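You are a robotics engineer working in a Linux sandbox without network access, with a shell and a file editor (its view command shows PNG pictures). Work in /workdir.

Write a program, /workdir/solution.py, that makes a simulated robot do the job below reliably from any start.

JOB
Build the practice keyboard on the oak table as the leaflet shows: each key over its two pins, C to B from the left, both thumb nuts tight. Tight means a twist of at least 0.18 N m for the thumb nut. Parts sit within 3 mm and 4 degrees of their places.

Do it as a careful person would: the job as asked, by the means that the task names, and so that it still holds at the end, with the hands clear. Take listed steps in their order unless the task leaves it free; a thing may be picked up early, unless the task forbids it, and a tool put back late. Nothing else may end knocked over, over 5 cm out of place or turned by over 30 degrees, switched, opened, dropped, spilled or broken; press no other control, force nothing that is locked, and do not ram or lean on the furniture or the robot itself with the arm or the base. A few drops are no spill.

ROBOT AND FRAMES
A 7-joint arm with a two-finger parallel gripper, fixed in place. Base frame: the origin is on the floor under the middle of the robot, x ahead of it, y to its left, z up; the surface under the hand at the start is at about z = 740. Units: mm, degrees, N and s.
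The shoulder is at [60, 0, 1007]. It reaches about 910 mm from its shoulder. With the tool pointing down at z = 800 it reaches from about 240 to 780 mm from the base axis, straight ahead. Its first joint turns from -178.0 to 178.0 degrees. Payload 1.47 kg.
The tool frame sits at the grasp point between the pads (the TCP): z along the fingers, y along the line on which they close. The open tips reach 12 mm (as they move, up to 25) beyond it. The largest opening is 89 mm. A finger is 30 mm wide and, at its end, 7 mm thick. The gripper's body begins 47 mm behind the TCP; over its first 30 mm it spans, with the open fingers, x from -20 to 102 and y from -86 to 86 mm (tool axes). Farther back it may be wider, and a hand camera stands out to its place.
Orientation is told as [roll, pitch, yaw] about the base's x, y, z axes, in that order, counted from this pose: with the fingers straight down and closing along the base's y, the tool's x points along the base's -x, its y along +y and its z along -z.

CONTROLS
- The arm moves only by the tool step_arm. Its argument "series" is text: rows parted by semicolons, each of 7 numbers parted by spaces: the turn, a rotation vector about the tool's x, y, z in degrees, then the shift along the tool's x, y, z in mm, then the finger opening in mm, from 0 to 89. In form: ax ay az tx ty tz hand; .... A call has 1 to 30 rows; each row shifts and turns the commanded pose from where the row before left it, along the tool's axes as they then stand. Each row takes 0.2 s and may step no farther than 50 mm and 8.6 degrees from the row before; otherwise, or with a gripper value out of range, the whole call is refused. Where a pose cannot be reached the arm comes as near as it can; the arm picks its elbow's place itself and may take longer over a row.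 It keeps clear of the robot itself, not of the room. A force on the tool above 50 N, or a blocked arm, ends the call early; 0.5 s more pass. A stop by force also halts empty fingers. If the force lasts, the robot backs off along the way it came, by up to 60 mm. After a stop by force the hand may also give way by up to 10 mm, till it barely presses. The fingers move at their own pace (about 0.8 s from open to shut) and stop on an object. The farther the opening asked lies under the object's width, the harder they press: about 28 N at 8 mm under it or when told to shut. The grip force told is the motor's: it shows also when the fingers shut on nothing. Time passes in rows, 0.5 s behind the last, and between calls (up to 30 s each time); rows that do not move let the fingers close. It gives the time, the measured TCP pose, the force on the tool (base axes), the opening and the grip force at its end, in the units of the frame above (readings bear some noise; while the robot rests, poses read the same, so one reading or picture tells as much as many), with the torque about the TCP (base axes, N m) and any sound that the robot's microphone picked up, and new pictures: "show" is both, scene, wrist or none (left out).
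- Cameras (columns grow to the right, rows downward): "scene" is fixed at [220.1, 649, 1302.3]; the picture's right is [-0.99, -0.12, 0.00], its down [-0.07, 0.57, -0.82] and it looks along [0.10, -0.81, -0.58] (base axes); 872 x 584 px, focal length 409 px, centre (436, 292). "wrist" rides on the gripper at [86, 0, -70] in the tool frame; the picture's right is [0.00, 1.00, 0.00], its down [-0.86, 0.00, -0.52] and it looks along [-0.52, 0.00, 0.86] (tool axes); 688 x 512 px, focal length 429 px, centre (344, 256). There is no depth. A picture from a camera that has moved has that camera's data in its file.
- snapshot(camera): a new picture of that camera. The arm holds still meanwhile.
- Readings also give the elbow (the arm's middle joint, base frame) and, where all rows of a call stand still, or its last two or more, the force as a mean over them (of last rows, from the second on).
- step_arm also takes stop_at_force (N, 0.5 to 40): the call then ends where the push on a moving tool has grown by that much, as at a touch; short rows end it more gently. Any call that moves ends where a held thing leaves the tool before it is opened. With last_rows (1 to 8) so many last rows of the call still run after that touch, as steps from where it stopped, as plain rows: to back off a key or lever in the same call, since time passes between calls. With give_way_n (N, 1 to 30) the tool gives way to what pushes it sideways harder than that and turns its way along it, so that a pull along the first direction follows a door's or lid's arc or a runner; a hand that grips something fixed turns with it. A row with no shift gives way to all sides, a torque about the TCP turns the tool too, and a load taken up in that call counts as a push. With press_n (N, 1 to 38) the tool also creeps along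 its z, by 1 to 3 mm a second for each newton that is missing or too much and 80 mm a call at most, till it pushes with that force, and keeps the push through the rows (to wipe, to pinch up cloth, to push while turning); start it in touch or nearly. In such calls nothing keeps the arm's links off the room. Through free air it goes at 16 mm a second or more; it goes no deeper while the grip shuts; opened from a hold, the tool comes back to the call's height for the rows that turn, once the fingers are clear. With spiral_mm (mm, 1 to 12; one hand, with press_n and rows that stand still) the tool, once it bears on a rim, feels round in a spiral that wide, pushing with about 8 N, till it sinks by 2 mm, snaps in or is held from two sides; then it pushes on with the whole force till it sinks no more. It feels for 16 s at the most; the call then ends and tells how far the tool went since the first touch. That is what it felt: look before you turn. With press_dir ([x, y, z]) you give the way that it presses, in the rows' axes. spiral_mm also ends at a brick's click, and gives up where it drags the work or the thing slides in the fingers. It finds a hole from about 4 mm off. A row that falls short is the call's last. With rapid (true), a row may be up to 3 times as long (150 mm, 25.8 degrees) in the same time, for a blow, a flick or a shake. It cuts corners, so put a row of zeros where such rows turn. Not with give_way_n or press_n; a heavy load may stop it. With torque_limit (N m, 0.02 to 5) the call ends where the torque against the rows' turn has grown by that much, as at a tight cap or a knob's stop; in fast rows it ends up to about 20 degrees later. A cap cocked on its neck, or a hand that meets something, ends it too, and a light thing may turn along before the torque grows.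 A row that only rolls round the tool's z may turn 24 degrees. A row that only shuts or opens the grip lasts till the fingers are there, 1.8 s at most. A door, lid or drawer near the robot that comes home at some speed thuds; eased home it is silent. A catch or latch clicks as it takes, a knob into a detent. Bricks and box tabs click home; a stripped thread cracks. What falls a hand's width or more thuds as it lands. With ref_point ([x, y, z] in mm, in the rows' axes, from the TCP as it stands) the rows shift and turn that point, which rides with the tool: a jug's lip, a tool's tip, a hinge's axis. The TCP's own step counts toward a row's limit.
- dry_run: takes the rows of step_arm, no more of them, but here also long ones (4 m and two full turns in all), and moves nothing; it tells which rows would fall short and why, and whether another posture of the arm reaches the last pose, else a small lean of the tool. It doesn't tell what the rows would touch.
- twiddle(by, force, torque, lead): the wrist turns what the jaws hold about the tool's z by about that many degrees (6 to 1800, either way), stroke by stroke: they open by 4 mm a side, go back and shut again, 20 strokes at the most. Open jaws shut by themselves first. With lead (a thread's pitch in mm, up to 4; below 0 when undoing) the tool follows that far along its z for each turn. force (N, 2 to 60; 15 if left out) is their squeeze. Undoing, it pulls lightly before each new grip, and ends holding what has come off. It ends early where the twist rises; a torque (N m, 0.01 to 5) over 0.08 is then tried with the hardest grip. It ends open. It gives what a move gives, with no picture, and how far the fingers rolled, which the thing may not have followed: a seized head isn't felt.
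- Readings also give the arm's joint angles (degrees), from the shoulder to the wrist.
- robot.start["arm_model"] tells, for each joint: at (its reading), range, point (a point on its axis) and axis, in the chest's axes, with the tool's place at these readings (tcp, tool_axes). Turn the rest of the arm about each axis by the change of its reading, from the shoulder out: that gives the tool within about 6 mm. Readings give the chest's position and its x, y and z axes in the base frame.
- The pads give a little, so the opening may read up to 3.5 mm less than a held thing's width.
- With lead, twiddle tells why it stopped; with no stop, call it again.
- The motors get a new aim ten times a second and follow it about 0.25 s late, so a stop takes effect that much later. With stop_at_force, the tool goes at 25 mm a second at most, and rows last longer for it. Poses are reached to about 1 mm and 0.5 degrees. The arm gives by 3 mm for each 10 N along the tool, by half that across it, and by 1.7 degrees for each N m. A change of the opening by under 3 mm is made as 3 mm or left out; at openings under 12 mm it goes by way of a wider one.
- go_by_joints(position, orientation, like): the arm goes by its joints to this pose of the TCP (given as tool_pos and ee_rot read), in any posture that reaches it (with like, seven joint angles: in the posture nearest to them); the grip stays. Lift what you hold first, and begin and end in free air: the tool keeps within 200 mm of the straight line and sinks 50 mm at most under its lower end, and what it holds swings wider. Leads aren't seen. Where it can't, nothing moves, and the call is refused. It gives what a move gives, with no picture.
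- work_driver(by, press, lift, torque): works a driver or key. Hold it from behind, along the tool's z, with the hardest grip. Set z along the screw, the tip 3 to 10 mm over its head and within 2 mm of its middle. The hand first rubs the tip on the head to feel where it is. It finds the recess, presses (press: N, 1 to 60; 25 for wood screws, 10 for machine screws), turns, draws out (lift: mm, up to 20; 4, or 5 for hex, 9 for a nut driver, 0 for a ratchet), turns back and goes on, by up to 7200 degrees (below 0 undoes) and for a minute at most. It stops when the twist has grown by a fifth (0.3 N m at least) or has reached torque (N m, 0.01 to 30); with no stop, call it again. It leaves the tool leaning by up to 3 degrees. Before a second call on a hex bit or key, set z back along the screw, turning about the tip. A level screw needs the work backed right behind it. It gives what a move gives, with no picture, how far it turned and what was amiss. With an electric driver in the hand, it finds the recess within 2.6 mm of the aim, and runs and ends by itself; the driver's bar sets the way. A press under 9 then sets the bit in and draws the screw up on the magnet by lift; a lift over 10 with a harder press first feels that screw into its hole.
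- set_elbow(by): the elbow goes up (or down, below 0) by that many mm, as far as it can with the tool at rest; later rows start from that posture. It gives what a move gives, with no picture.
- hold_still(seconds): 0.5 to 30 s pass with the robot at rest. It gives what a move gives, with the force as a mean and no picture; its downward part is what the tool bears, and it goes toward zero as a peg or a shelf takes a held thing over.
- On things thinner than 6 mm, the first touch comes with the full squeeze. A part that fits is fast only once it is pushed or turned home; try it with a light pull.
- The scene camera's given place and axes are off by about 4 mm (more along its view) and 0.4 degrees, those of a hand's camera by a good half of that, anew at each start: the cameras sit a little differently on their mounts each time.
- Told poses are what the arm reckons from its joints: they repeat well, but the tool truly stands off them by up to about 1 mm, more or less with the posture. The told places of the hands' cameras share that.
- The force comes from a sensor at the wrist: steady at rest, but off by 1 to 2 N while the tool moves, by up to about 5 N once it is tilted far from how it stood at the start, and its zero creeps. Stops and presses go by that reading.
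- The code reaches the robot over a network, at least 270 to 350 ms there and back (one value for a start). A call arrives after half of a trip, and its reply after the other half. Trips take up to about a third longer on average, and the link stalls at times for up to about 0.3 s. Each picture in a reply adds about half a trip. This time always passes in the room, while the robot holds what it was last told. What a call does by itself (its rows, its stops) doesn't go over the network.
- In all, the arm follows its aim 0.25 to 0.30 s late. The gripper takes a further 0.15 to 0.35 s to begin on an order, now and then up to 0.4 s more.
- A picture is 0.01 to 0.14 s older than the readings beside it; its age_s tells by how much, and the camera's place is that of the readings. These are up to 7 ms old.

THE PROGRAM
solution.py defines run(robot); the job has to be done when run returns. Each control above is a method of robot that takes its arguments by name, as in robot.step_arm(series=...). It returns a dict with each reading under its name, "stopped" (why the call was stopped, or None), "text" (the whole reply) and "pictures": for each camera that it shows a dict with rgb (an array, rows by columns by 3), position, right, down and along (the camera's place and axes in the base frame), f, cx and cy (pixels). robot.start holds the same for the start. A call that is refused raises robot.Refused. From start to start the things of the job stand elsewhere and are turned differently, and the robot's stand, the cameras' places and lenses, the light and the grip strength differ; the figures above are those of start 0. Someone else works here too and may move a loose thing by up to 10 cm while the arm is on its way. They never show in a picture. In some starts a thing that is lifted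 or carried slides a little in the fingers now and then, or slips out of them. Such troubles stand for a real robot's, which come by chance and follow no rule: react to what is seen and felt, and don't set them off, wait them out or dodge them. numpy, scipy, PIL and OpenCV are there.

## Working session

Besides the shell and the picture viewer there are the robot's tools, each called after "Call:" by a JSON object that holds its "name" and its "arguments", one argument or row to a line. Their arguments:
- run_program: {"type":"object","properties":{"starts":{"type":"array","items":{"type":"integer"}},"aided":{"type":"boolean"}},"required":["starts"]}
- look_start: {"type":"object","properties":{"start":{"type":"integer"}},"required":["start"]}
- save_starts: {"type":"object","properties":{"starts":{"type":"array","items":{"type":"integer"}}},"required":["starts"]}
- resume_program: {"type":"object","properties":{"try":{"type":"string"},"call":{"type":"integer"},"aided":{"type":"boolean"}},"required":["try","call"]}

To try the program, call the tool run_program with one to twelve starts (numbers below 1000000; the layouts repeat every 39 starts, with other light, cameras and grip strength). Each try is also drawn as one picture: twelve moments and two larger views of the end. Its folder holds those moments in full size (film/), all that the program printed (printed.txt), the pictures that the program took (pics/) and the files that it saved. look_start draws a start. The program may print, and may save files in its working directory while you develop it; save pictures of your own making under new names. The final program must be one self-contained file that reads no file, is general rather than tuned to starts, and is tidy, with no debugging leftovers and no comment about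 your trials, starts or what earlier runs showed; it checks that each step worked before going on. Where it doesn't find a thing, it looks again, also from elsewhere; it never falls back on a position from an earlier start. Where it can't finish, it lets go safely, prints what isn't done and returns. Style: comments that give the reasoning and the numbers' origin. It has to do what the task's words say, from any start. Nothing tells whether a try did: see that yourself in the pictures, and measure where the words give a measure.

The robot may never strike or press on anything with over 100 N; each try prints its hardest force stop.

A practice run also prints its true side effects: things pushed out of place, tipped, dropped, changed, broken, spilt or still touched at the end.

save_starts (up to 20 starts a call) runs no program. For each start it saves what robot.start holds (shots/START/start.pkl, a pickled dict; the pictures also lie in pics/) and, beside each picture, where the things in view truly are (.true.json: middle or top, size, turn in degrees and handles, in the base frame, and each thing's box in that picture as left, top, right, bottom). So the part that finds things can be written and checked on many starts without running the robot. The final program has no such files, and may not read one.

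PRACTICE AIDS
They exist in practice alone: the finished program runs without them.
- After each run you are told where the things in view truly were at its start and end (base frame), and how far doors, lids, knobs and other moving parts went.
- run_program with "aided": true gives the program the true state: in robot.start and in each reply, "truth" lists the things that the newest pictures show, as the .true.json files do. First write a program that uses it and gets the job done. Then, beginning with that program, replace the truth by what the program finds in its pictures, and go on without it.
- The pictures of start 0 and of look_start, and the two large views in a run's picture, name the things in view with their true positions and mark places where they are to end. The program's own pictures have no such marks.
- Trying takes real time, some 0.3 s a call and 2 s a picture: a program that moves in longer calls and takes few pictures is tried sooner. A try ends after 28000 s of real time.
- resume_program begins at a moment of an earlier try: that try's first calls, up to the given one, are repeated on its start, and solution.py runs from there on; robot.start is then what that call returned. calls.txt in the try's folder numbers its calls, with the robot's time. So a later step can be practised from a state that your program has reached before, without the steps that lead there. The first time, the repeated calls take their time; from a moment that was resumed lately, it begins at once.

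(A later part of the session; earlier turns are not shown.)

```bash
cd /workdir; wc -l src/*.py; ls dev; ls runs | tail -20; cat src/a_head.py src/b_things.py
```

```text
   72 src/a_head.py
  112 src/b_things.py
  134 src/c_arm.py
  460 src/d_vision.py
  118 src/e_plan.py
  532 src/f_job.py
 1428 total
_res.py
ba.py
ba_frame.py
ba_key.py
ba_pins.py
cstat.py
data.py
dtest.py
e1.py
e2.py
e3.py
e4.py
e5.py
e6.py
e7.py
e8.py
e9.py
ed.py
f1.py
far.py
far2.py
frameP.pkl
frames.pkl
frames.py
geo.py
ins.py
jb.py
lib0.py
m2.py
mk.py
montage.py
ortho.py
plan39.py
plot.py
res.py
seat.py
sm.py
sm.sh
sol.py
st.py
stats.py
t1.py
tr.sh
trace.py
v1.py
x1.py
x2.py
x3.py
x4.py
017_start53
017_start56
017_start7
017_start72
017_start75
018_start7
019_start2
020_start10
020_start13
020_start15
020_start16
020_start2
020_start45
020_start5
020_start53
020_start72
020_start8
021_start8
022_start8
023_start8
"""Builds the practice keyboard in the leaflet's order: white keys, sharps, end blocks, key rail, thumb nuts.

Everything is found with the hand camera.  Each part is looked at just before it is gripped, measured again
in the fingers, lowered over its pins by feel, and looked at once more where it sits.

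Units are mm, degrees and N.  A pose is a 4x4 matrix.  The frame and every part have their own axes: x toward
the back of the keyboard, y to the player's left, z up.  A part's origin is the foot of its main hole; the
frame's is on the table, under the middle of the row of balance pins.
"""
from collections import Counter, namedtuple
from contextlib import suppress
from functools import cache, cached_property
from itertools import product

import cv2
import numpy as np
from scipy.spatial.transform import Rotation


class Trouble(Exception):
    """A step did not work out."""


# ---------------------------------------------------------------- poses

def pose(x=0., y=0., z=0., yaw=0., pitch=0., roll=0.):
    T = np.eye(4)
    T[:3, :3] = Rotation.from_euler('ZYX', [yaw, pitch, roll], degrees=True).as_matrix()
    T[:3, 3] = x, y, z
    return T


def twist(shift, turn):
    """The pose made of a shift and a rotation vector."""
    T = np.eye(4)
    T[:3, :3] = cv2.Rodrigues(np.radians(np.array(turn, float)))[0]
    T[:3, 3] = shift
    return T


def hand_pose(x, y, z, yaw, lean=0., side=0.):
    """Fingers down, camera toward yaw; lean swings the fingers toward the camera's side."""
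    return pose(x, y, z, yaw, -lean, side) @ np.diag([1., -1, -1, 1])


inv = np.linalg.inv


def apply(T, points):
    return np.asarray(points, float) @ T[:3, :3].T + T[:3, 3]


def turn_of(T):
    return Rotation.from_matrix(T[:3, :3]).as_rotvec(degrees=True)


def yaw_of(T):
    return np.degrees(np.arctan2(T[1, 0], T[0, 0]))


def wrap(angle):
    return (angle + 180) % 360 - 180


def raised(T, by):
    return pose(z=by) @ T


def box(x0, x1, y0, y1, z0, z1):
    return np.array([[x, y, z] for x in (x0, x1) for y in (y0, y1) for z in (z0, z1)], float)


# ---------------------------------------------------------------- the things
# All sizes were triangulated from hand-camera pictures of the kit.

TABLE = 740.
# Heights over the table: where the keys, blocks, rail and nuts come to rest, and the tops of pins and studs.
KEY_SEAT, BLOCK_SEAT, RAIL_SEAT, NUT_SEAT = 29., 17., 49., 63.
KEY_TOP, PIN_TOP, STUD_TOP = 47., 56.2, 74.7
STUD_X, STUD_Y = -14., 98.

# An octave is 164 wide.  As on a piano, C to E share their 3/7 of it among five tails, F to B the rest among seven.
HEAD_PITCH = 164 / 7
SLOTS = ([82 - (k + .5) * 3 * HEAD_PITCH / 5 for k in range(5)]
         + [82 - 3 * HEAD_PITCH - (k + .5) * 4 * HEAD_PITCH / 7 for k in range(7)])
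# Each white key: its slot and the hue of its dot.
WHITES = {'C': (0, 3), 'D': (2, 28), 'E': (4, 52), 'F': (5, 120), 'G': (7, 215), 'A': (9, 280), 'B': (11, 338)}

RED, GREEN, BLUE, GREY = np.array([[1., 0, 0], [0, 1, 0], [0, 0, 1], [.4, .4, .2]])
ANY = np.zeros(3)


def oblong(x, length, width, z):
    return np.array([[x + a * length / 2, b * width / 2, z] for a, b in ((-1, -1), (1, -1), (1, 1), (-1, 1))])


def circle(x, r, z, n=12):
    a = np.arange(n) * 2 * np.pi / n
    return np.c_[x + r * np.cos(a), r * np.sin(a), np.full(n, z)]


def on_sides(profile):
    """The same patch on both sides of a key's tail, from its outline in x and height."""
    return [(np.c_[profile[:, 0], np.full(len(profile), y), profile[:, 1]], -GREY) for y in (-6.2, 6.2)]


class Shape:
    """What a thing looks like: convex solids, and flat marks on its faces.  The marks that face up are its patches.

    Each comes with a tone, the mix of colours that is stronger inside its outline than outside (ANY: unknown).
    """

    def __init__(self, name, kind, solids, marks=(), holes=()):
        self.name, self.kind, self.solids, self.marks, self.holes = name, kind, solids, marks, holes
        self.upright, self.quarters, self.turn = self, 0, np.eye(4)
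        self.corners, body = np.vstack([points for points, _ in solids]), solids[0][0]
        (self.front, _, _), (self.back, _, self.height) = self.corners.min(0), self.corners.max(0)
        self.width, self.middle = np.ptp(body[:, 1]), np.array([(self.front + self.back) / 2, 0, self.height / 2])
        self.top = body[:, 2].max()
        self.patches = [mark for mark in marks if mark[0][:, 2].min() > self.top - 1]
        # Lying on a head that stands proud, it sinks about the head's rear edge till its back end is on the table.
        edge = solids[-1][0][:, 0].max()
        self.rest = pose(edge, pitch=np.degrees(np.arctan2(body[:, 2].min(), self.back - edge))) @ pose(-edge)


@cache
def rolled(shape, quarters):
    """The shape as it lies after rolling over to its right by so many quarter turns."""
    if not quarters:
        return shape
    turn = pose(roll=90 * quarters)
    across = apply(turn, shape.solids[0][0])[:, 1]
    T = pose(0, -(across.min() + across.max()) / 2, -apply(turn, shape.corners)[:, 2].min()) @ turn
    fallen = Shape(shape.name, shape.kind, *([(apply(T, points), tone) for points, tone in pieces]
                                             for pieces in (shape.solids, shape.marks)))
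    fallen.upright, fallen.quarters, fallen.turn = shape, quarters, T
    return fallen


# Two slots go through each key, and two lead weights show on its sides.
KEY_MARKS = [(oblong(x, length, 3.7, z), -GREY) for z in (0, 18) for x, length in ((0, 5), (47, 8.6))] \
    + [mark for x in (76.5, 92.5) for mark in on_sides(circle(x, 6.2, 0) + [0, 9, 0])]


def white_key(name):
    shift = 82 - (list(WHITES).index(name) + .5) * HEAD_PITCH - SLOTS[WHITES[name][0]]
    solids = [(box(-100, 102, -6.2, 6.2, 0, 18), ANY), (box(-148.5, -98, shift - 11.25, shift + 11.25, 0, 18), ANY)]
    shape = Shape(name + ' key', 'white', solids, KEY_MARKS, (0, 47))
    shape.hue, shape.dot = WHITES[name][1], circle(-131, 7, 18) + [0, shift, 0]
    return shape


WHITE_KEYS = {name: white_key(name) for name in WHITES}
SHARP = Shape('sharp', 'sharp',
              [(box(-26, 102, -6.2, 6.2, 0, 18), ANY),
               (np.vstack([box(-96, -24, -6.2, 6.2, 0, 18), box(-90.5, -24, -5, 5, 18, 30)]), ANY)],
              KEY_MARKS + on_sides(oblong(-60, 72, 24, 0) + [0, 18, 0]), (0, 47))
BLOCK = Shape('end block', 'block',
              [(np.vstack([box(-104, 115.5, -14, 14, 0, 32), box(-134.5, -104, -14, 14, 0, 14.5)]), ANY)],
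              [(circle(x, 3.75, z), -GREY) for z in (0, 32) for x in (0, 91)], (0, 91))
RAIL = Shape('key rail', 'rail', [(box(-111, 111, -7.5, 7.5, 0, 14), ANY)],
             [(circle(x, 3.75, 14), -RED) for x in (-98, 98)], (-98, 98))
# A nut's side has the table's colour, so only its top is looked for.
NUT = Shape('thumb nut', 'nut', [(circle(0, 12.9, 14, 24), ANY)], [(circle(0, 3.2, 14), -RED)], (0,))
# The frame is known by its three felts.  BOARD and PINS enclose it.
FRAME = Shape('frame', 'frame',
              [(box(-141, -78.3, -82, 82, 17, 19), -RED), (box(80, 98, -82, 82, 27.7, 29), -RED),
               (box(-3, 3, -82, 82, 27.6, 29), -GREEN)])
BOARD = Shape('board', 'frame', [(box(-157, 109, -113, 113, 0, 30), ANY)])
PINS = Shape('pins', 'frame', [(box(x - 3, x + 3, -80, 80, 0, PIN_TOP), ANY) for x in (0, 47)]
             + [(box(x - 5, x + 5, y - 5, y + 5, 0, STUD_TOP), ANY) for x in (STUD_X, 77) for y in (-STUD_Y, STUD_Y)])
# The leaflet leans back on a stand; its origin is the middle of its lower edge.
LEAFLET = np.array([[x, y, z] for x, z in ((0, 0), (160, 268), (175, 0)) for y in (-222, 222)], float)

SIDES = {'left': STUD_Y, 'right': -STUD_Y}
Place = namedtuple('Place', 'name shape pose')
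# The leaflet's steps 2 to 6; its step 1 is the frame, which lies ready.
STEPS = [[Place(name + ' key', WHITE_KEYS[name], pose(0, SLOTS[slot], KEY_SEAT)) for name, (slot, _) in WHITES.items()],
         [Place(name + ' sharp', SHARP, pose(0, SLOTS[WHITES[name][0] + 1], KEY_SEAT)) for name in 'CDFGA'],
         [Place(side + ' end block', BLOCK, pose(STUD_X, y, BLOCK_SEAT)) for side, y in SIDES.items()],
         [Place('key rail', RAIL, pose(STUD_X, 0, RAIL_SEAT, 90))],
         [Place(side + ' thumb nut', NUT, pose(STUD_X, y, NUT_SEAT)) for side, y in SIDES.items()]]
```

```bash
cd /workdir; cat src/c_arm.py
```

```text
# ---------------------------------------------------------------- the arm

SHOULDER = np.array([60., 0.])
LEVEL = np.diag([-1., 1, -1])   # the tool's axes at roll = pitch = yaw = 0


def bearing(p):
    return np.degrees(np.arctan2(p[1] - SHOULDER[1], p[0] - SHOULDER[0]))


def radius(p):
    return np.hypot(p[0] - SHOULDER[0], p[1] - SHOULDER[1])


def polar(r, angle):
    return SHOULDER + r * np.array([np.cos(np.radians(angle)), np.sin(np.radians(angle))])


def tip_length(opening):
    """How far the fingertips reach beyond the TCP (felt against the table at these openings)."""
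    return np.interp(opening, [0, 13, 28, 50, 70, 89], [24.7, 25.8, 25.4, 23.5, 19.5, 12.4])


class Arm:
    def __init__(self, robot):
        self.robot = robot
        start, model = robot.start, robot.start['arm_model']
        axes, origin = np.array(start['chest axes']).T, np.array(start['chest position'])
        self.zero, self.limits = np.array(model['at']), np.array(model['range'])
        self.pivots = np.array(model['point']) @ axes.T + origin
        self.hinges = np.array(model['axis']) @ axes.T
        self.hinges /= np.linalg.norm(self.hinges, axis=1)[:, None]
        self.home = twist(axes @ model['tcp'] + origin, (0, 0, 0))
        self.home[:3, :3] = axes @ np.array(model['tool_axes']).T
        self.opening, self.aim = 89., self.home
        self.note(start)
        self.aim = self.at

    def note(self, reading):
        """Take in a reply.  Returns why the arm stopped early, or None."""
        self.width, self.angles = reading['width'], np.array(reading['joint angles'])
        self.at = pose(*reading['tool_pos'], *reading['ee_rot'][::-1])
        self.at[:3, :3] = self.at[:3, :3] @ LEVEL
        # Rows are relative, so the commanded pose is only reckoned.  The arm follows it in steps of about 1 mm
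        # and 0.5 degrees; whatever the measured pose differs by beyond half a step corrects the reckoning.
        shift, turn = (self.at - self.aim)[:3, 3], turn_of(self.at @ inv(self.aim))
        aim = twist((0, 0, 0), np.clip(-turn, -.3, .3)) @ self.at
        aim[:3, 3] = self.at[:3, 3] - np.clip(.8 * shift, -.5, .5)
        self.aim = aim
        return reading['stopped']

    def forward(self, q):
        """The tool's pose at these joint angles, and its Jacobian (a radian counts as 300 mm)."""
        T, hinges, pivots = np.eye(4), [], []
        for hinge, pivot, angle in zip(self.hinges, self.pivots, q - self.zero):
            hinges.append(T[:3, :3] @ hinge)
            pivots.append(apply(T, pivot))
            joint = twist((0, 0, 0), hinge * angle)
            joint[:3, 3] = pivot - joint[:3, :3] @ pivot
            T = T @ joint
        T, hinges = T @ self.home, np.array(hinges)
        return T, np.vstack([np.cross(hinges, T[:3, 3] - pivots).T, 300 * hinges.T])

    def joints(self, T):
        """Joint angles for T with the elbow up and a margin to every limit, or None."""
        if np.linalg.norm(apply(T, [0, 0, -270]) - self.pivots[1]) > 725:   # the arm's length up to there
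            return None
        toward = bearing(T[:2, 3])
        q = np.array([toward, 15, 0, 110, 0, 50, wrap(toward - np.degrees(np.arctan2(T[0, 1], -T[1, 1])))])
        moving = [0, 1, 3, 4, 5, 6]
        for _ in range(30):
            here, J = self.forward(q)
            miss = np.r_[T[:3, 3] - here[:3, 3], 300 * np.radians(turn_of(T @ inv(here)))]
            if np.linalg.norm(miss) < .1:
                q[6] = wrap(q[6])
                # Below 38 degrees of elbow bend the arm is stretched out.
                inside = np.all((q > self.limits[:, 0] + .5) & (q < self.limits[:, 1] - .5)) and q[3] > 38
                return q if inside else None
            J = J[:, moving]
            step = np.degrees(np.linalg.solve(J.T @ J + 25 * np.eye(6), J.T @ miss))
            q[moving] += step * min(1, 20 / abs(step).max())
        return None

    def order(self, control, **arguments):
        """Use one of the robot's controls.  Returns why the arm stopped early, or None."""
        try:
            return self.note(getattr(self.robot, control)(**arguments))
        except self.robot.Refused as refusal:
            self.aim = self.at
            raise Trouble(refusal) from None

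    def path(self, start, end):
        """The tool's poses while the joints go evenly from one set of angles to another."""
        return [self.forward(q)[0] for q in np.linspace(start, end, int(abs(end - start).sum() / 3) + 2)[1:]]

    def swing(self, T, angles):
        """Go by the joints.  Unlike rows, this keeps the elbow up and brings the wrist back from its stops."""
        self.aim = T
        orientation = Rotation.from_matrix(T[:3, :3] @ LEVEL).as_euler('xyz', degrees=True)
        try:
            return self.order('go_by_joints', position=T[:3, 3].tolist(), orientation=orientation.tolist(),
                              like=angles.tolist())
        except Trouble:   # the elbow would come near the stand's mast; with rows the arm steers it round
            return self.through(self.path(self.angles, angles) + [T])

    def through(self, poses, opening=None, **options):
        """One row for each pose."""
        if opening is not None:
            self.opening = float(opening)
        for first in range(0, len(poses), 30):
            rows = []
            for T in poses[first:first + 30]:
                step, self.aim = inv(self.aim) @ T, T
                rows.append(' '.join('%.3f' % n for n in (*turn_of(step), *step[:3, 3], self.opening)))
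            stopped = self.order('step_arm', series='; '.join(rows), **options)
            if stopped:
                return stopped
        return None

    def line(self, goal, step=30., opening=None, **options):
        shift, turn = goal[:3, 3] - self.aim[:3, 3], turn_of(inv(self.aim) @ goal)
        n = int(max(1, np.ceil(np.linalg.norm(shift) / step), np.ceil(np.linalg.norm(turn) / 7)))
        poses = [twist(shift * k / n, (0, 0, 0)) @ self.aim @ twist((0, 0, 0), turn * k / n)
                 for k in range(1, n + 1)]
        return self.through(poses, opening, **options)

    def grip(self, opening):
        return self.through([self.aim] * 3, opening)

    def spiral(self):
        """Feel round for the hole, and go down it as far as 3 N will take the part."""
        return self.through([self.aim] * 2, press_n=3, spiral_mm=3)
```

```bash
cd /workdir; cat src/e_plan.py
```

```text
# ---------------------------------------------------------------- room to move

def hand_points(opening):
    """Points on the outside of the fingers, knuckles, camera and wrist, in the tool's axes."""
    tip, inner = tip_length(opening), opening / 2
    fingers = [[x, side * (inner + out), tip - up] for x in np.linspace(-15, 15, 5) for side in (-1, 1)
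               for out, up in ((0, 0), (3.5, 0), (7, 0), (7, 10), (10, 20), (12, 35))]
    return np.vstack([fingers, box(-20, 20, -inner - 42, inner + 42, tip - 50, -100), box(60, 105, -25, 25, -47, -100),
                      box(-65, -30, -20, 20, -90, -150), box(-50, 50, -50, 50, -150, -280)])


def part_points(shape):
    corners = np.vstack([corners for corners, _ in shape.solids])
    (_, right, _), (_, left, _) = corners.min(0), corners.max(0)
    return np.array([[x, y, 0] for x in np.linspace(shape.front, shape.back, 12) for y in (right, left)])


def gap_to(part, points):
    """About how far the points stay from a part; below zero inside it."""
    local, gaps = apply(inv(part.pose), points), []
    for corners, _ in part.shape.solids:
        low = [*corners.min(0)[:2], -np.inf]
        gaps.append(np.maximum(low - local, local - corners.max(0)).max(-1).min())
    return min(gaps)


def gap_to_leaflet(leaflet, points):
    x, y, z = apply(inv(leaflet), points).reshape(-1, 3).T
    return np.max([abs(y) - 222, z - 268, .512 * z - .859 * x, x - 175], 0).min()


def arc_of(T):
    """A tool pose as radius, bearing, height, the wrist's turn against the bearing, lean and side lean."""
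    yaw, pitch, roll = Rotation.from_matrix(T[:3, :3] * [1, -1, -1]).as_euler('ZYX', degrees=True)
    toward = bearing(T[:2, 3])
    return np.array([radius(T[:2, 3]), toward, T[2, 3], wrap(yaw - toward), -pitch, roll])


def stages(arcs):
    """The poses at these arcs.  A swing must stay within 200 mm of its chord, so a long one is made in two."""
    return [hand_pose(*polar(r, toward), z, toward + wrist, lean, side) for a, b in zip(arcs, arcs[1:])
            for r, toward, z, wrist, lean, side in np.linspace(a, b, int(abs(b[1] - a[1]) / 75) + 2)[1:]]


def blend(start, end):
    """Poses along the straight way, at most 10 mm and 3 degrees apart."""
    shift, turn = end[:3, 3] - start[:3, 3], turn_of(inv(start) @ end)
    n = int(max(np.linalg.norm(shift) / 10, np.linalg.norm(turn) / 3)) + 1
    return [twist(shift * k / n, (0, 0, 0)) @ start @ twist((0, 0, 0), turn * k / n) for k in range(1, n + 1)]


class Grasp(namedtuple('Grasp', 'tool width opening side', defaults=[0])):
    """The tool's pose on a part, the part's width there, the opening round it, and the hand's sideways lean."""

    @property
    def eased(self):
        """The pose for letting go.  The pads tip a part by all their lean or by none of it; half is taken back."""
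        return pose(roll=-self.side / 2) @ self.tool


@cache
def any_grasps(shape):
    """Grasps that will do to move a part, the deep and upright ones near its middle first.

    Leaning the hand adds up to 150 mm of reach.  Beyond 30 degrees sideways the upper finger would miss a key.
    """
    options = []
    for corners, _ in shape.solids:
        (front, right, bottom), (back, left, top) = corners.min(0), corners.max(0)
        edges = [np.linspace([front, y, top], [back, y, top], int(back - front)) for y in (right, left)]
        leans = [(lean, side, 20) for lean in (0, 15, 30, 45) for side in range(-30, 31, 5)] + [(0, 0, 7), (15, 0, 9)]
        for x, turn, (lean, side, depth) in product(
                np.linspace(front + 11, back - 11, int(back - front) // 20 + 1), (0, 180), leans):
            # Leaning sideways, the fingers straddle the part's upper 9 mm.
            opening = (left - right) * np.cos(np.radians(side)) + 9 * np.sin(np.radians(abs(side))) + 8
            tool = pose(x, (left + right) / 2, top - 4.5, roll=side) @ hand_pose(0, 0, 0, turn, lean)
            fingers = hand_points(opening)
            tool = tool @ pose(z=(apply(tool, fingers)[:, 2].min() - max(bottom + 1.5, top - depth)) / -tool[2, 2])
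            # Both pads have to cover 10 mm of a top edge.
            covered = min(((abs(p[:, 0]) < 15) & (p[:, 2] < tip_length(opening) - 2.5)).sum()
                          for p in (apply(inv(tool), edge) for edge in edges))
            if covered >= 10 and gap_to(Part(shape, np.eye(4)), apply(tool, fingers)) > 1:
                options.append((3 * abs(side) + lean + abs(x) / 3 + 20 - depth, Grasp(tool, left - right, opening, side)))
    return [grasp for _, grasp in sorted(options, key=lambda option: option[0])]


Roll = namedtuple('Roll', 'grasp turn wipe after')
PINCH_LEAN, ROLL_ANGLE = 15., 48.


@cache
def rolls(shape):
    """Ways to roll a fallen part a quarter turn toward upright; all poses are in the part's axes.

    The hand leans one way and pinches it between the foot of one side and the top of the other.  It then leans
    the other way, which tips the part over its edge till the lower finger is about to be caught under it.  There
    the fingers open, and the upper one wipes the part the rest of the way.
    """
    options, level = [], inv(shape.rest)
    corners = max((corners for corners, _ in shape.solids), key=lambda c: np.ptp(c[:, 2]) / np.ptp(c[:, 1]))
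    (front, right, _), (back, left, top) = corners.min(0), corners.max(0)
    ways = (2 - shape.quarters,) if shape.quarters % 2 and shape.upright is not RAIL else (1, -1)
    sin, cos, width = np.sin(np.radians(PINCH_LEAN)), np.cos(np.radians(PINCH_LEAN)), left - right
    for shift, way, turn in product((0, .25, -.25) if back - front > 100 else (0,), ways, (0, 180)):
        x = (front + back) / 2 + shift * (back - front)
        height = apply(shape.rest, [x, 0, top])[2]
        # The upper pad reaches 4 mm past the top edge; the lower fingertip, open, has to clear the table.
        tip = np.array([0, -way * width, max(height - width * sin / cos - 4 / cos, 3.4)])
        pinch = width * cos + (height - tip[2]) * sin
        edge = level @ pose(x, left if way > 0 else right)
        tool = pose(*tip, roll=way * PINCH_LEAN) @ hand_pose(0, way * pinch / 2, tip_length(pinch), turn)
        tipped = [pose(z=.5, roll=-way * angle) @ tool for angle in np.linspace(0, ROLL_ANGLE, 13)]
        arc = np.array([apply(pose(roll=-way * angle), tip) for angle in np.linspace(ROLL_ANGLE, 95, 7)])
        wipe = [pose(0, y + way * k / 2, max(z, 0)) @ tipped[-1] for k, (_, y, z) in enumerate(arc - arc[0])]
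        after = rolled(shape.upright, 0 if shape.upright is RAIL else (shape.quarters - way) % 4)
        options.append(Roll(Grasp(edge @ tool, pinch, pinch + 6), [edge @ T for T in tipped], [edge @ T for T in wipe],
                            Part(after, edge @ pose(-x, way * height / 2) @ after.rest)))
    return options
```

```bash
cd /workdir; cat src/f_job.py
```

```text
# ---------------------------------------------------------------- the job

Hold = namedtuple('Hold', 'places tips opening pins lowest')
# places: where along the part the fingers go; they then pass between the rows of pins and leave the holes in view.
# tips: the fingertips' height over the part's underside.  opening: round the part, to take it and to leave it.
# pins: the top of what the part goes over.  lowest: the fingertips stay above the neighbours, whose top this is.
HOLDS = {'white': Hold((-26, 23), 7, 20, PIN_TOP, KEY_TOP),
         'sharp': Hold((-26, 23), 7, 20, PIN_TOP, KEY_TOP),
         'block': Hold((37,), 20, 35, STUD_TOP, KEY_TOP),
         'rail': Hold((20,), 6, 22, STUD_TOP, KEY_TOP + 12),
         'nut': Hold((0,), 3, 35, STUD_TOP, NUT_SEAT)}
CARRY = 96.         # a carried part's underside over the table, clear of the studs
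LOOK_OPENING = 50.  # leaves a part in view between the fingers
# Holes leave about 0.7 mm of play, and the hand is off by about as much: after a miss it tries the next millimetre.
NUDGES = [pose(x, y) for x, y in sorted(product(range(-2, 3), repeat=2), key=np.linalg.norm)[:13]]
TWIST, LEAST_TWIST = .27, .21   # N m: the job asks for 0.18
PITCH = 1.          # the studs are M6
IN_HAND = np.array([10, .5, 3, .5, 3, .3])   # the pads leave a part free only to slide and tip between them


class Job:
    def __init__(self, robot):
        self.robot, self.arm = robot, Arm(robot)
        self.camera = Camera(robot.start['pictures']['wrist'], self.arm.at)
        self.frame = self.leaflet = None
        self.loose = []     # the parts on the table
        self.built = []     # the parts on the frame
        self.spots = []     # where long parts have lain: known to be bare table
        self.bumps = []     # tool poses at which the fingers have met something
        self.held = None    # the part in the fingers, with its pose on the tool
        self.todo = [list(step) for step in STEPS]

    # ---- moving

    def room(self, points, ignore=None):
        """The least gap between these points and anything known."""
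        points = points.reshape(-1, 3)
        gaps = [radius(points.T).min() - 90]
        if self.leaflet is not None:
            gaps.append(gap_to_leaflet(self.leaflet, points) - 5)
        if self.frame is not None:
            gaps += [gap_to(Part(shape, self.frame), points) for shape in (BOARD, PINS)]
        return min(gaps + [gap_to(part, points) for part in self.loose + self.built if part is not ignore])

    def can_reach(self, *poses):
        return all(abs(arc_of(T)[3]) < 168 and self.arm.joints(T) is not None for T in poses)

    def travel(self, goal, opening=None):
        """Swing to a pose, if need be by way of a higher or nearer arc."""
        arm = self.arm
        if opening is not None and abs(arm.width - opening) > 3:
            arm.grip(opening)
        body = hand_points(arm.width)
        if self.held:
            body = np.vstack([body, apply(self.held.pose, part_points(self.held.shape))])
        start, end = arc_of(arm.aim), arc_of(goal)
        start[3] = np.clip(start[3], -165, 165)
        routes = [[start, end]] + [[start, (start + end) / 2 + [0, 0, up, 0, 0, 0], end] for up in (0, 30)]
        for up, r in product((10, 80, 200), (650, 570, 490, 410, 330)):
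            z = max(start[2], end[2]) + up
            routes.append([start, np.r_[r, start[1], z, start[3:]], np.r_[r, end[1], z, end[3:]], end])
        ends = np.array([apply(T, body) for T in (arm.forward(arm.angles)[0], goal)])
        for route in routes:
            poses = stages(route)
            angles = [arm.joints(T) for T in poses]
            if any(q is None for q in angles):
                continue
            way = np.array([apply(T, body) for a, b in zip([arm.angles] + angles, angles) for T in arm.path(a, b)])
            if self.room(way) > min(14, self.room(ends) - 1) and way[..., 2].min() > ends[..., 2].min() - 10:
                break
        else:
            raise Trouble('there is no free way for the hand')
        for T, q in zip(poses, angles):
            self.arrive(T, arm.swing(T, q))

    def arrive(self, goal, stopped):
        if stopped or np.linalg.norm((self.arm.at - goal)[:3, 3]) > 8:
            raise Trouble(stopped or 'the arm has fallen short')

    def move(self, goal, step=15, opening=None):
        self.arrive(goal, self.arm.line(goal, step, opening))

    def feel(self, goal, step, force):
        """Move straight and gently.  False if something was in the way."""
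        return not self.arm.line(goal, step, stop_at_force=force)

    # ---- looking

    def look(self):
        view = View(self.robot.snapshot(camera='wrist')['pictures']['wrist'], self.arm.width, self.camera)
        if self.leaflet is not None:
            view.hide(apply(self.leaflet, LEAFLET))
        return view

    def overlook(self, r, toward):
        """A picture straight down from r.  Farther out the hand goes higher, to pass over the leaflet."""
        T = hand_pose(0, 0, 0, toward, np.interp(r, (400, 450, 700, 790), (22, 31, 31, 50)))
        T[:3, 3] = np.r_[polar(r, toward), np.interp(r, (380, 600), (1100, 1170))] \
            - T[:3, :3] @ self.camera.on_tool[:3, 3]
        self.travel(T, 89)
        return self.look()

    def look_round(self, attempt=0):
        """Two arcs of overlapping pictures that cover the table on both sides of the frame."""
        shift, near, far = ((0, 390, 690), (12, 480, 780), (-12, 340, 600))[attempt % 3]
        toward = bearing(self.frame[:2, 3]) + shift
        return [self.overlook(far, toward + turn) for turn in (-42, -14, 14, 42)] \
            + [self.overlook(near, toward + turn) for turn in (58, 29, 0, -29, -58)]

    def look_at(self, point):
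        """Renew what is known of the table round a point, with views from four sides."""
        r, aside = radius(point), np.degrees(120 / max(radius(point), 340))
        self.update([self.overlook(np.clip(r + out, 340, 780), bearing(point) + turn)
                     for out, turn in ((-30, -aside), (100, 0), (-30, aside), (-130, 0))])

    def survey(self):
        """Find the frame, learn how the camera sits, and find the leaflet and the parts."""
        views = []
        for r, toward in [(420, b) for b in (15, 50, -20, 85, -55)] + [(690, b) for b in range(-50, 100, 28)]:
            views.append(self.overlook(r, toward))
            self.frame = find_frame(views)
            if self.frame is not None:
                break
        else:
            raise Trouble('the frame is not to be seen')
        views += self.look_round()
        self.leaflet = find_leaflet(views, self.frame)
        if self.leaflet is None:
            raise Trouble('the leaflet is not to be seen')
        for view in views:
            view.hide(apply(self.leaflet, LEAFLET))
        self.calibrate(views)
        self.update(views)
        if self.missing():
            self.update(views + self.look_round(1))

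    def missing(self):
        """How many parts of each shape are still needed and not known to lie on the table."""
        return Counter(place.shape for step in self.todo for place in step) \
            - Counter(part.shape.upright for part in self.loose)

    def calibrate(self, views):
        """Views of the felts from all sides show how the camera sits; those from where keys go in place the frame."""
        close = []
        for x, y, z, yaw in ((-30, -20, 180, -100), (-30, 20, 180, 100), (0, 45, 120, 0), (0, -45, 120, 0)):
            self.travel(self.frame @ hand_pose(x, y, z, yaw), 89)
            close.append(self.look())
        leeway = [10, 10, 1, 1e-3, 1e-3, 5]
        frame, tally = fit(FRAME, self.frame, views + close, leeway, (20, 10, 5, 3, 1.5), calibrate=True)
        frame, tally = fit(FRAME, frame, close[2:], leeway, (2, 1.5))
        if agreement(tally) < .7:
            raise Trouble('the frame cannot be measured')
        self.frame = frame

    def update(self, views):
        """Take the parts that these views show in place of those remembered there."""
        found = [part for part in find_parts(views, self.frame) if part.shape is NUT
                 or Part(part.shape, fit(part.shape, part.pose, views, [10, 5, 4, 1, 2, 3], (4, 2))[0]).flat]
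        for part in self.loose:
            in_view = any(view.colours(part.spine)[1].all() for view in views)
            if not in_view and not any(other.covers(part.spine, 2).mean() > .3 for other in found):
                found.append(part)
        self.loose = found
        wanted = {shape: count for shape, count in self.missing().items() if shape is not NUT}
        if wanted:
            self.loose += find_fallen(views, wanted, self.loose + self.built, self.frame)

    # ---- taking a part

    def clearance(self, T, opening, part):
        """The room for the fingers round a part; 3 mm less for each time that they have met something there."""
        bumps = sum(np.linalg.norm((T - bump)[:3, 3]) < 10 and abs(T[:3, 1] @ bump[:3, 1]) > .95 for bump in self.bumps)
        return min(self.room(apply(T, hand_points(opening)), part), 10) - 3 * bumps

    def upright_grasp(self, part, ignore=None):
        """A grasp with which the part can be set in, or None."""
        hold, width, options = HOLDS[part.shape.kind], part.shape.width, []
        turns = {'rail': (0, 180), 'nut': range(0, 360, 30)}.get(part.shape.kind, (0,))
        for (rank, x), turn in product(enumerate(hold.places), turns):
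            tool = pose(yaw=turn) @ hand_pose(x, 0, hold.tips + tip_length(width), 0)
            T = part.pose @ tool
            gap = self.clearance(T, hold.opening, ignore or part)
            if gap > -.5 and self.can_reach(T, raised(T, CARRY)):
                # Close beside a neighbour the fingers open 3 mm less.
                grasp = Grasp(tool, width, hold.opening - 3 * (gap < 3))
                options.append((min(gap, 5) - rank - abs(arc_of(T)[3]) / 200, grasp))
        return max(options, key=lambda option: option[0])[1] if options else None

    def roll_plan(self, part, ignore=None):
        """A way to roll a fallen part over where it lies, or None.  That needs room beside it, and table."""
        for roll in rolls(part.shape):
            poses = [part.pose @ T for T in roll.turn[::4] + roll.wipe[-1:]]
            after = Part(roll.after.shape, part.pose @ roll.after.pose)
            ground = np.vstack([apply(T, hand_points(roll.grasp.opening)) for T in poses] + [after.spine])
            if self.room(ground, ignore or part) > 10 and self.on_table(after) \
                    and self.can_reach(*poses, poses[0] @ pose(z=-CARRY), raised(poses[-1], CARRY)):
                return roll
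        return None

    def on_table(self, part):
        """Whether a part would lie well back from the table's edge, which runs 45 mm or more before the board."""
        return apply(inv(self.frame), part.spine)[:, 0].min() > BOARD.front - 20

    def ready(self, part, ignore=None):
        """Whether a part can be dealt with where it lies: taken upright, or rolled toward that."""
        return part.flat and bool((self.roll_plan if part.shape.quarters else self.upright_grasp)(part, ignore))

    def free_spots(self, part, ready=True):
        """Poses in which the part can lie on the table (ready, and with reach to spare), the nearest first."""
        shape = part.shape
        places = [spot @ pose(yaw=turn) @ pose(-shape.middle[0]) @ shape.rest
                  for spot, turn in product(self.spots, (0, 180))]
        places = [T for T in places if self.room(apply(T, part_points(shape)), part) > 3
                  and (not ready or all(self.ready(Part(shape, pose(x) @ T), part) for x in (0, 8)))]
        return sorted(places, key=lambda T: np.linalg.norm(Part(shape, T).spine - part.spine))

    def take(self, part, grasp):
        """Look closely and grip."""
        arm, shape = self.arm, part.shape
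        self.travel(part.pose @ grasp.tool @ pose(z=-CARRY), LOOK_OPENING)
        seen, tally = fit(shape, part.pose, [self.look()], reaches=(12, 6, 3, 1.5))
        if agreement(tally) < .6 or not shape.quarters and agreement(tally[len(shape.solids):]) < .4:
            raise Trouble(f'the {shape.name} is not where it was')
        part.pose = seen
        T = part.pose @ grasp.tool
        self.move(T @ pose(z=-50), opening=grasp.opening)
        self.move(T @ pose(z=-36))
        if not self.feel(T, 3, 5) and np.linalg.norm((arm.at - T)[:3, 3]) > 3:
            self.bumps.append(T)
            raise Trouble(f'the fingers met something at the {shape.name}')
        arm.grip(0)
        if not grasp.width - 4 < arm.width < max(grasp.width + 3, grasp.opening - 2):
            raise Trouble(f'the {shape.name} is not in the fingers')
        self.loose.remove(part)
        if shape.kind in ('white', 'sharp', 'block') and part.flat and not shape.quarters:
            self.spots.append(part.pose @ pose(shape.middle[0]))
        self.held = Part(shape, inv(grasp.tool))

    def roll_over(self, part):
        arm, roll = self.arm, self.roll_plan(part)
        self.take(part, roll.grasp)
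        stopped = arm.through([part.pose @ T for T in roll.turn], stop_at_force=20)
        arm.grip(arm.width + 5)
        self.held = None
        if not stopped:
            arm.through([part.pose @ T for T in roll.wipe], stop_at_force=15)
        self.loose.append(Part(roll.after.shape, part.pose @ roll.after.pose))
        self.move(raised(arm.aim, CARRY))
        self.look_at(part.middle)

    def lift(self):
        self.move(raised(self.arm.aim, 40))
        self.move(self.arm.aim @ pose(z=40 - CARRY))

    def put_down(self, place):
        """Lower the held part the last few millimetres on to the table, and leave it."""
        arm = self.arm
        self.feel(raised(place, -2) @ inv(self.held.pose), 2, 3)
        arm.grip(arm.width + 8)
        self.loose.append(Part(self.held.shape, place))
        self.held = None
        self.move(arm.aim @ pose(z=-CARRY))

    def lay_down(self, place):
        """Carry the held part to this place on the table."""
        T = place @ inv(self.held.pose)
        self.travel(raised(T, CARRY))
        self.move(raised(T, 25))
        self.put_down(place)

    def plan_shift(self, part):
        """How to get a part to a spot where it is ready, or at least flat: a grasp, the spot, whether to drag it."""
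        carry, places = None, self.free_spots(part) + ([] if part.flat else self.free_spots(part, False))
        for grasp in any_grasps(part.shape) if places else ():
            T, hand = part.pose @ grasp.tool, hand_points(grasp.opening)
            if self.clearance(T, grasp.opening, part) < 1 or apply(T, hand)[:, 2].min() < TABLE + .5 \
                    or not self.can_reach(T, raised(T, 40), T @ pose(z=-CARRY)):
                continue
            body = np.vstack([hand, apply(inv(grasp.tool), part_points(part.shape))])
            needed = min(5, self.room(apply(T, body), part) - 1)
            for place in places:
                end = place @ grasp.eased
                if self.room(apply(end, hand), part) < 3 or not self.can_reach(end, raised(end, CARRY)):
                    continue
                # Drawn over the table it cannot fall; but turned far, its end would sweep unknown ground.
                way = blend(raised(T, 4), raised(end, 4))
                if part.flat and abs(wrap(yaw_of(place) - yaw_of(part.pose))) < 45 and self.can_reach(*way[::4]) \
                        and self.room(np.array([apply(step, body) for step in way]), part) > needed:
                    return grasp, place, True
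                carry = carry or (grasp, place, False)
            if carry:
                break
        return carry

    def shift(self, part):
        """Move a part that is not ready to a better spot."""
        plan = self.plan_shift(part)
        if plan is None:
            raise Trouble(f'the {part.shape.name} cannot be reached')
        grasp, place, drag = plan
        self.take(part, grasp)
        self.held.pose = inv(grasp.eased)
        if drag:
            self.move(raised(self.arm.aim, 4))
            if not self.feel(raised(place @ grasp.eased, 4), 10, 8):
                raise Trouble(f'the {part.shape.name} met something on its way')
            self.put_down(place)
        else:
            self.lift()
            self.lay_down(place)
        self.look_at(apply(place, part.shape.middle))

    def at_hand(self, shape):
        """The nearest part of this shape that can be taken upright, with the grasp; or None."""
        for part in sorted(self.loose, key=lambda part: radius(part.middle)):
            grasp = part.shape is shape and part.flat and self.upright_grasp(part)
            if grasp:
                return part, grasp
        return None

    def distance(self, shape):
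        """Zero for a part that lies ready; else how far out the nearest of its shape is."""
        if self.at_hand(shape):
            return 0
        return min((radius(part.middle) for part in self.loose if part.shape is shape), default=np.inf)

    def fetch(self, shape):
        """End with a part of this shape upright in the fingers.  What has fallen on other things goes first."""
        for _ in range(8):
            stray = [part for part in self.loose if not part.flat and self.plan_shift(part)]
            parts = [part for part in self.loose if part.shape.upright is shape]
            choice = self.at_hand(shape)
            if choice and not stray:
                self.take(*choice)
                return self.lift()
            if not stray + parts:
                break
            part = stray[0] if stray else min(parts, key=lambda part: (part.shape.quarters > 0, radius(part.middle)))
            if self.ready(part):
                self.roll_over(part)
            else:
                self.shift(part)
        raise Trouble(f'no {shape.name} lies ready')

    # ---- setting it in

    def measure(self):
        """Learn how the part sits in the fingers now."""
        view, shape, best = self.look(), self.held.shape, (0, None)
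        for slide in (0, -6, 6, -12, 12):
            T, tally = fit(shape, view.tool @ self.held.pose @ pose(slide), [view], IN_HAND, (16, 8, 4, 2))
            best = max(best, (min(agreement(tally), agreement(tally[len(shape.solids):])), T), key=lambda b: b[0])
            if best[0] > .6:
                break
        if best[0] < .4:
            raise Trouble(f'the {shape.name} cannot be made out in the fingers')
        self.held.pose = inv(view.tool) @ best[1]

    def measuring_pose(self, goal):
        """High over goal, and askew, so that no edge on the frame can be taken for one of the held part."""
        return raised(goal, TABLE + CARRY - goal[2, 3]) @ inv(self.held.pose) @ pose(yaw=12)

    def come_over(self, goal):
        """Bring the held part to just over the pins.  Returns how far their tops are above goal."""
        height = self.frame[2, 3] + HOLDS[self.held.shape.kind].pins - goal[2, 3]
        if self.arm.aim[2, 3] < self.measuring_pose(goal)[2, 3] - 5:
            self.move(raised(self.arm.aim, self.measuring_pose(goal)[2, 3] - self.arm.aim[2, 3]), 8)
        self.move(self.measuring_pose(goal))
        self.measure()
        self.move(raised(goal, height + 14) @ inv(self.held.pose))
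        for gap in (7, 2.5):   # each step corrects the one before
            self.move(raised(goal, height + gap) @ inv(self.held.pose), 2)
        return height

    def lower(self, T, height, above):
        """Lower the held part from over its pins till the tool is that far above T.  False if it stays on them."""
        arm = self.arm
        if self.feel(raised(T, max(height - 4, above)), 1, 3) and self.feel(raised(T, above), 2, 3.5):
            return True
        # A stud can stop a part twice: at its tip and at the end of its thread.  Keys would tip in the fingers.
        for _ in range(3 if self.held.shape.kind in ('block', 'rail', 'nut') else 0):
            if arm.at[2, 3] < T[2, 3] + above + 1.5:
                break
            arm.spiral()
        return arm.at[2, 3] < T[2, 3] + above + 1.5

    def touch(self, top):
        """Press the shut fingers on what is under them.  Returns how far above this height they are stopped."""
        arm = self.arm
        T = raised(arm.aim, top + tip_length(0) - arm.aim[2, 3])
        self.move(raised(T, 30))
        arm.grip(0)
        self.move(raised(T, 20))
        self.feel(raised(T, -6), 2, 6)
        stand = arm.at[2, 3] - T[2, 3]
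        self.move(raised(T, 30))
        return stand

    def seated(self, shape, goal):
        """Check a part that has just been left: a key by sight, the others by a push on their top."""
        if shape.kind in ('block', 'rail'):
            return abs(self.touch(goal[2, 3] + shape.height)) < 3
        self.move(raised(self.arm.aim, 25))
        self.move(raised(self.arm.aim, 35), opening=89)
        return sits(shape, goal, self.look())

    def set_in(self, goal):
        """Lower the held part over its pins as far as the fingers have room, and let it slide home."""
        arm, shape = self.arm, self.held.shape
        hold = HOLDS[shape.kind]
        for nudge in NUDGES:
            height = self.come_over(nudge @ goal)
            T = nudge @ goal @ inv(self.held.pose)
            x, _, z = apply(inv(self.frame) @ T, hand_points(arm.width)).T
            # Where the part has slid, the fingers may come down over a row of pins.
            over_pins = np.minimum(abs(x), abs(x - 47)) < 5
            above = max((np.where(over_pins, max(PIN_TOP, hold.lowest), hold.lowest) + 1.5 - z).max(), .5)
            if not self.lower(T, height, above):
                continue
            T = raised(arm.aim, T[2, 3] + above - arm.aim[2, 3])
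            arm.through([T] * 3, hold.opening - 2)
            self.held = None
            if self.seated(shape, goal):
                return
            # If it has stuck on the way down, the fingers can take it again where they left it.
            arm.grip(hold.opening - 2)
            self.move(raised(T, 25))
            self.feel(T, 2, 3)
            arm.grip(0)
            if arm.width < shape.width - 4:
                if shape.kind in ('white', 'sharp'):   # it lies lower than the fingertips, so it is down after all
                    return
                raise Trouble(f'the {shape.name} does not sit right and cannot be taken again')
            self.held = Part(shape, inv(T) @ raised(goal, 5))
            self.move(raised(T, 25), 5)
        raise Trouble(f'the {shape.name} does not go over its pins')

    def start_nut(self, goal):
        """Set the held nut on its stud, whose tip enters it by 5 mm before the thread bites."""
        for nudge in NUDGES:
            height = self.come_over(nudge @ goal)
            if self.lower(nudge @ goal @ inv(self.held.pose), height, height - 4):
                self.feel(raised(self.arm.aim, -5), 1, 4)
                self.arm.grip(HOLDS['nut'].opening)
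                nut, self.held = self.arm.at @ self.held.pose, None
                return nut
        raise Trouble('the thumb nut does not go on its stud')

    def tighten(self, nut, seat):
        """Screw a nut down, in runs of strokes; three are usual.  A weak grip is asked for less at the end."""
        arm, over = self.arm, HOLDS['nut'].tips + tip_length(NUT.width)
        for torque in [TWIST] * 6 + [LEAST_TWIST] * 2:
            self.move(hand_pose(*nut[:2, 3], max(arm.aim[2, 3], seat + over), yaw_of(arm.aim)))
            stopped = arm.order('twiddle', by=1800, force=15, torque=torque, lead=PITCH)
            if arm.width < NUT.width:
                raise Trouble('the thumb nut is no longer on its stud')
            if 'torque asked' in (stopped or ''):
                break
        else:
            raise Trouble('the thumb nut does not come tight')
        if self.touch(seat + NUT.height) > 2.5:
            raise Trouble('the thumb nut has jammed on its way down')

    def install(self, place):
        goal = self.frame @ place.pose
        self.fetch(place.shape)
        if place.shape is NUT:   # any turn will do, so the wrist takes the middle of its range
            goal = goal @ pose(yaw=-arc_of(goal @ inv(self.held.pose))[3])
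        self.travel(self.measuring_pose(goal))
        if place.shape is NUT:
            self.tighten(self.start_nut(goal), goal[2, 3])
        else:
            self.set_in(goal)
        self.built.append(Part(place.shape, goal))
        self.rise()

    def rise(self):
        """Draw the hand back along its fingers till it is clear of everything on the table."""
        self.arm.line(self.arm.aim @ pose(z=min(self.arm.aim[2, 3] - TABLE - CARRY - 30, 0)), 15)

    # ---- when something has gone wrong

    def let_go(self):
        """Draw the hand back.  What it still holds is laid on the table."""
        arm = self.arm
        if arm.width < 5:
            self.held = None
        if not self.held:
            arm.grip(min(arm.width + 8, 89))
        self.rise()
        if self.held:
            part = Part(self.held.shape, arm.at @ self.held.pose)
            for place in self.free_spots(part) + self.free_spots(part, False):
                T = place @ inv(self.held.pose)
                if self.room(apply(T, hand_points(arm.width + 8))) > 1 and self.can_reach(T, raised(T, CARRY)):
                    return self.lay_down(place)
            raise Trouble(f'there is no room to lay the {self.held.shape.name} down')

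    def recover(self, shape, attempt):
        """Look again: first where the hand was, then all round, and each time from elsewhere."""
        here = self.arm.at[:2, 3]
        self.let_go()
        self.look_at(here)
        if self.missing()[shape]:
            self.update(self.look_round(attempt))

    def build(self):
        for step in self.todo:
            failures = Counter()
            while step:
                # What is out of easy reach or has failed twice waits for the rest of its step, which makes room.
                place = min(step, key=lambda place: (failures[place.name] // 2, self.distance(place.shape)))
                try:
                    self.install(place)
                    step.remove(place)
                except Trouble:
                    failures[place.name] += 1
                    if failures[place.name] == 6:
                        raise
                    for _ in range(3):
                        with suppress(Trouble):
                            self.recover(place.shape, failures[place.name])
                            break


def run(robot):
    job = Job(robot)
    try:
        job.survey()
        job.build()
    except Trouble as trouble:
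        print(trouble)
```

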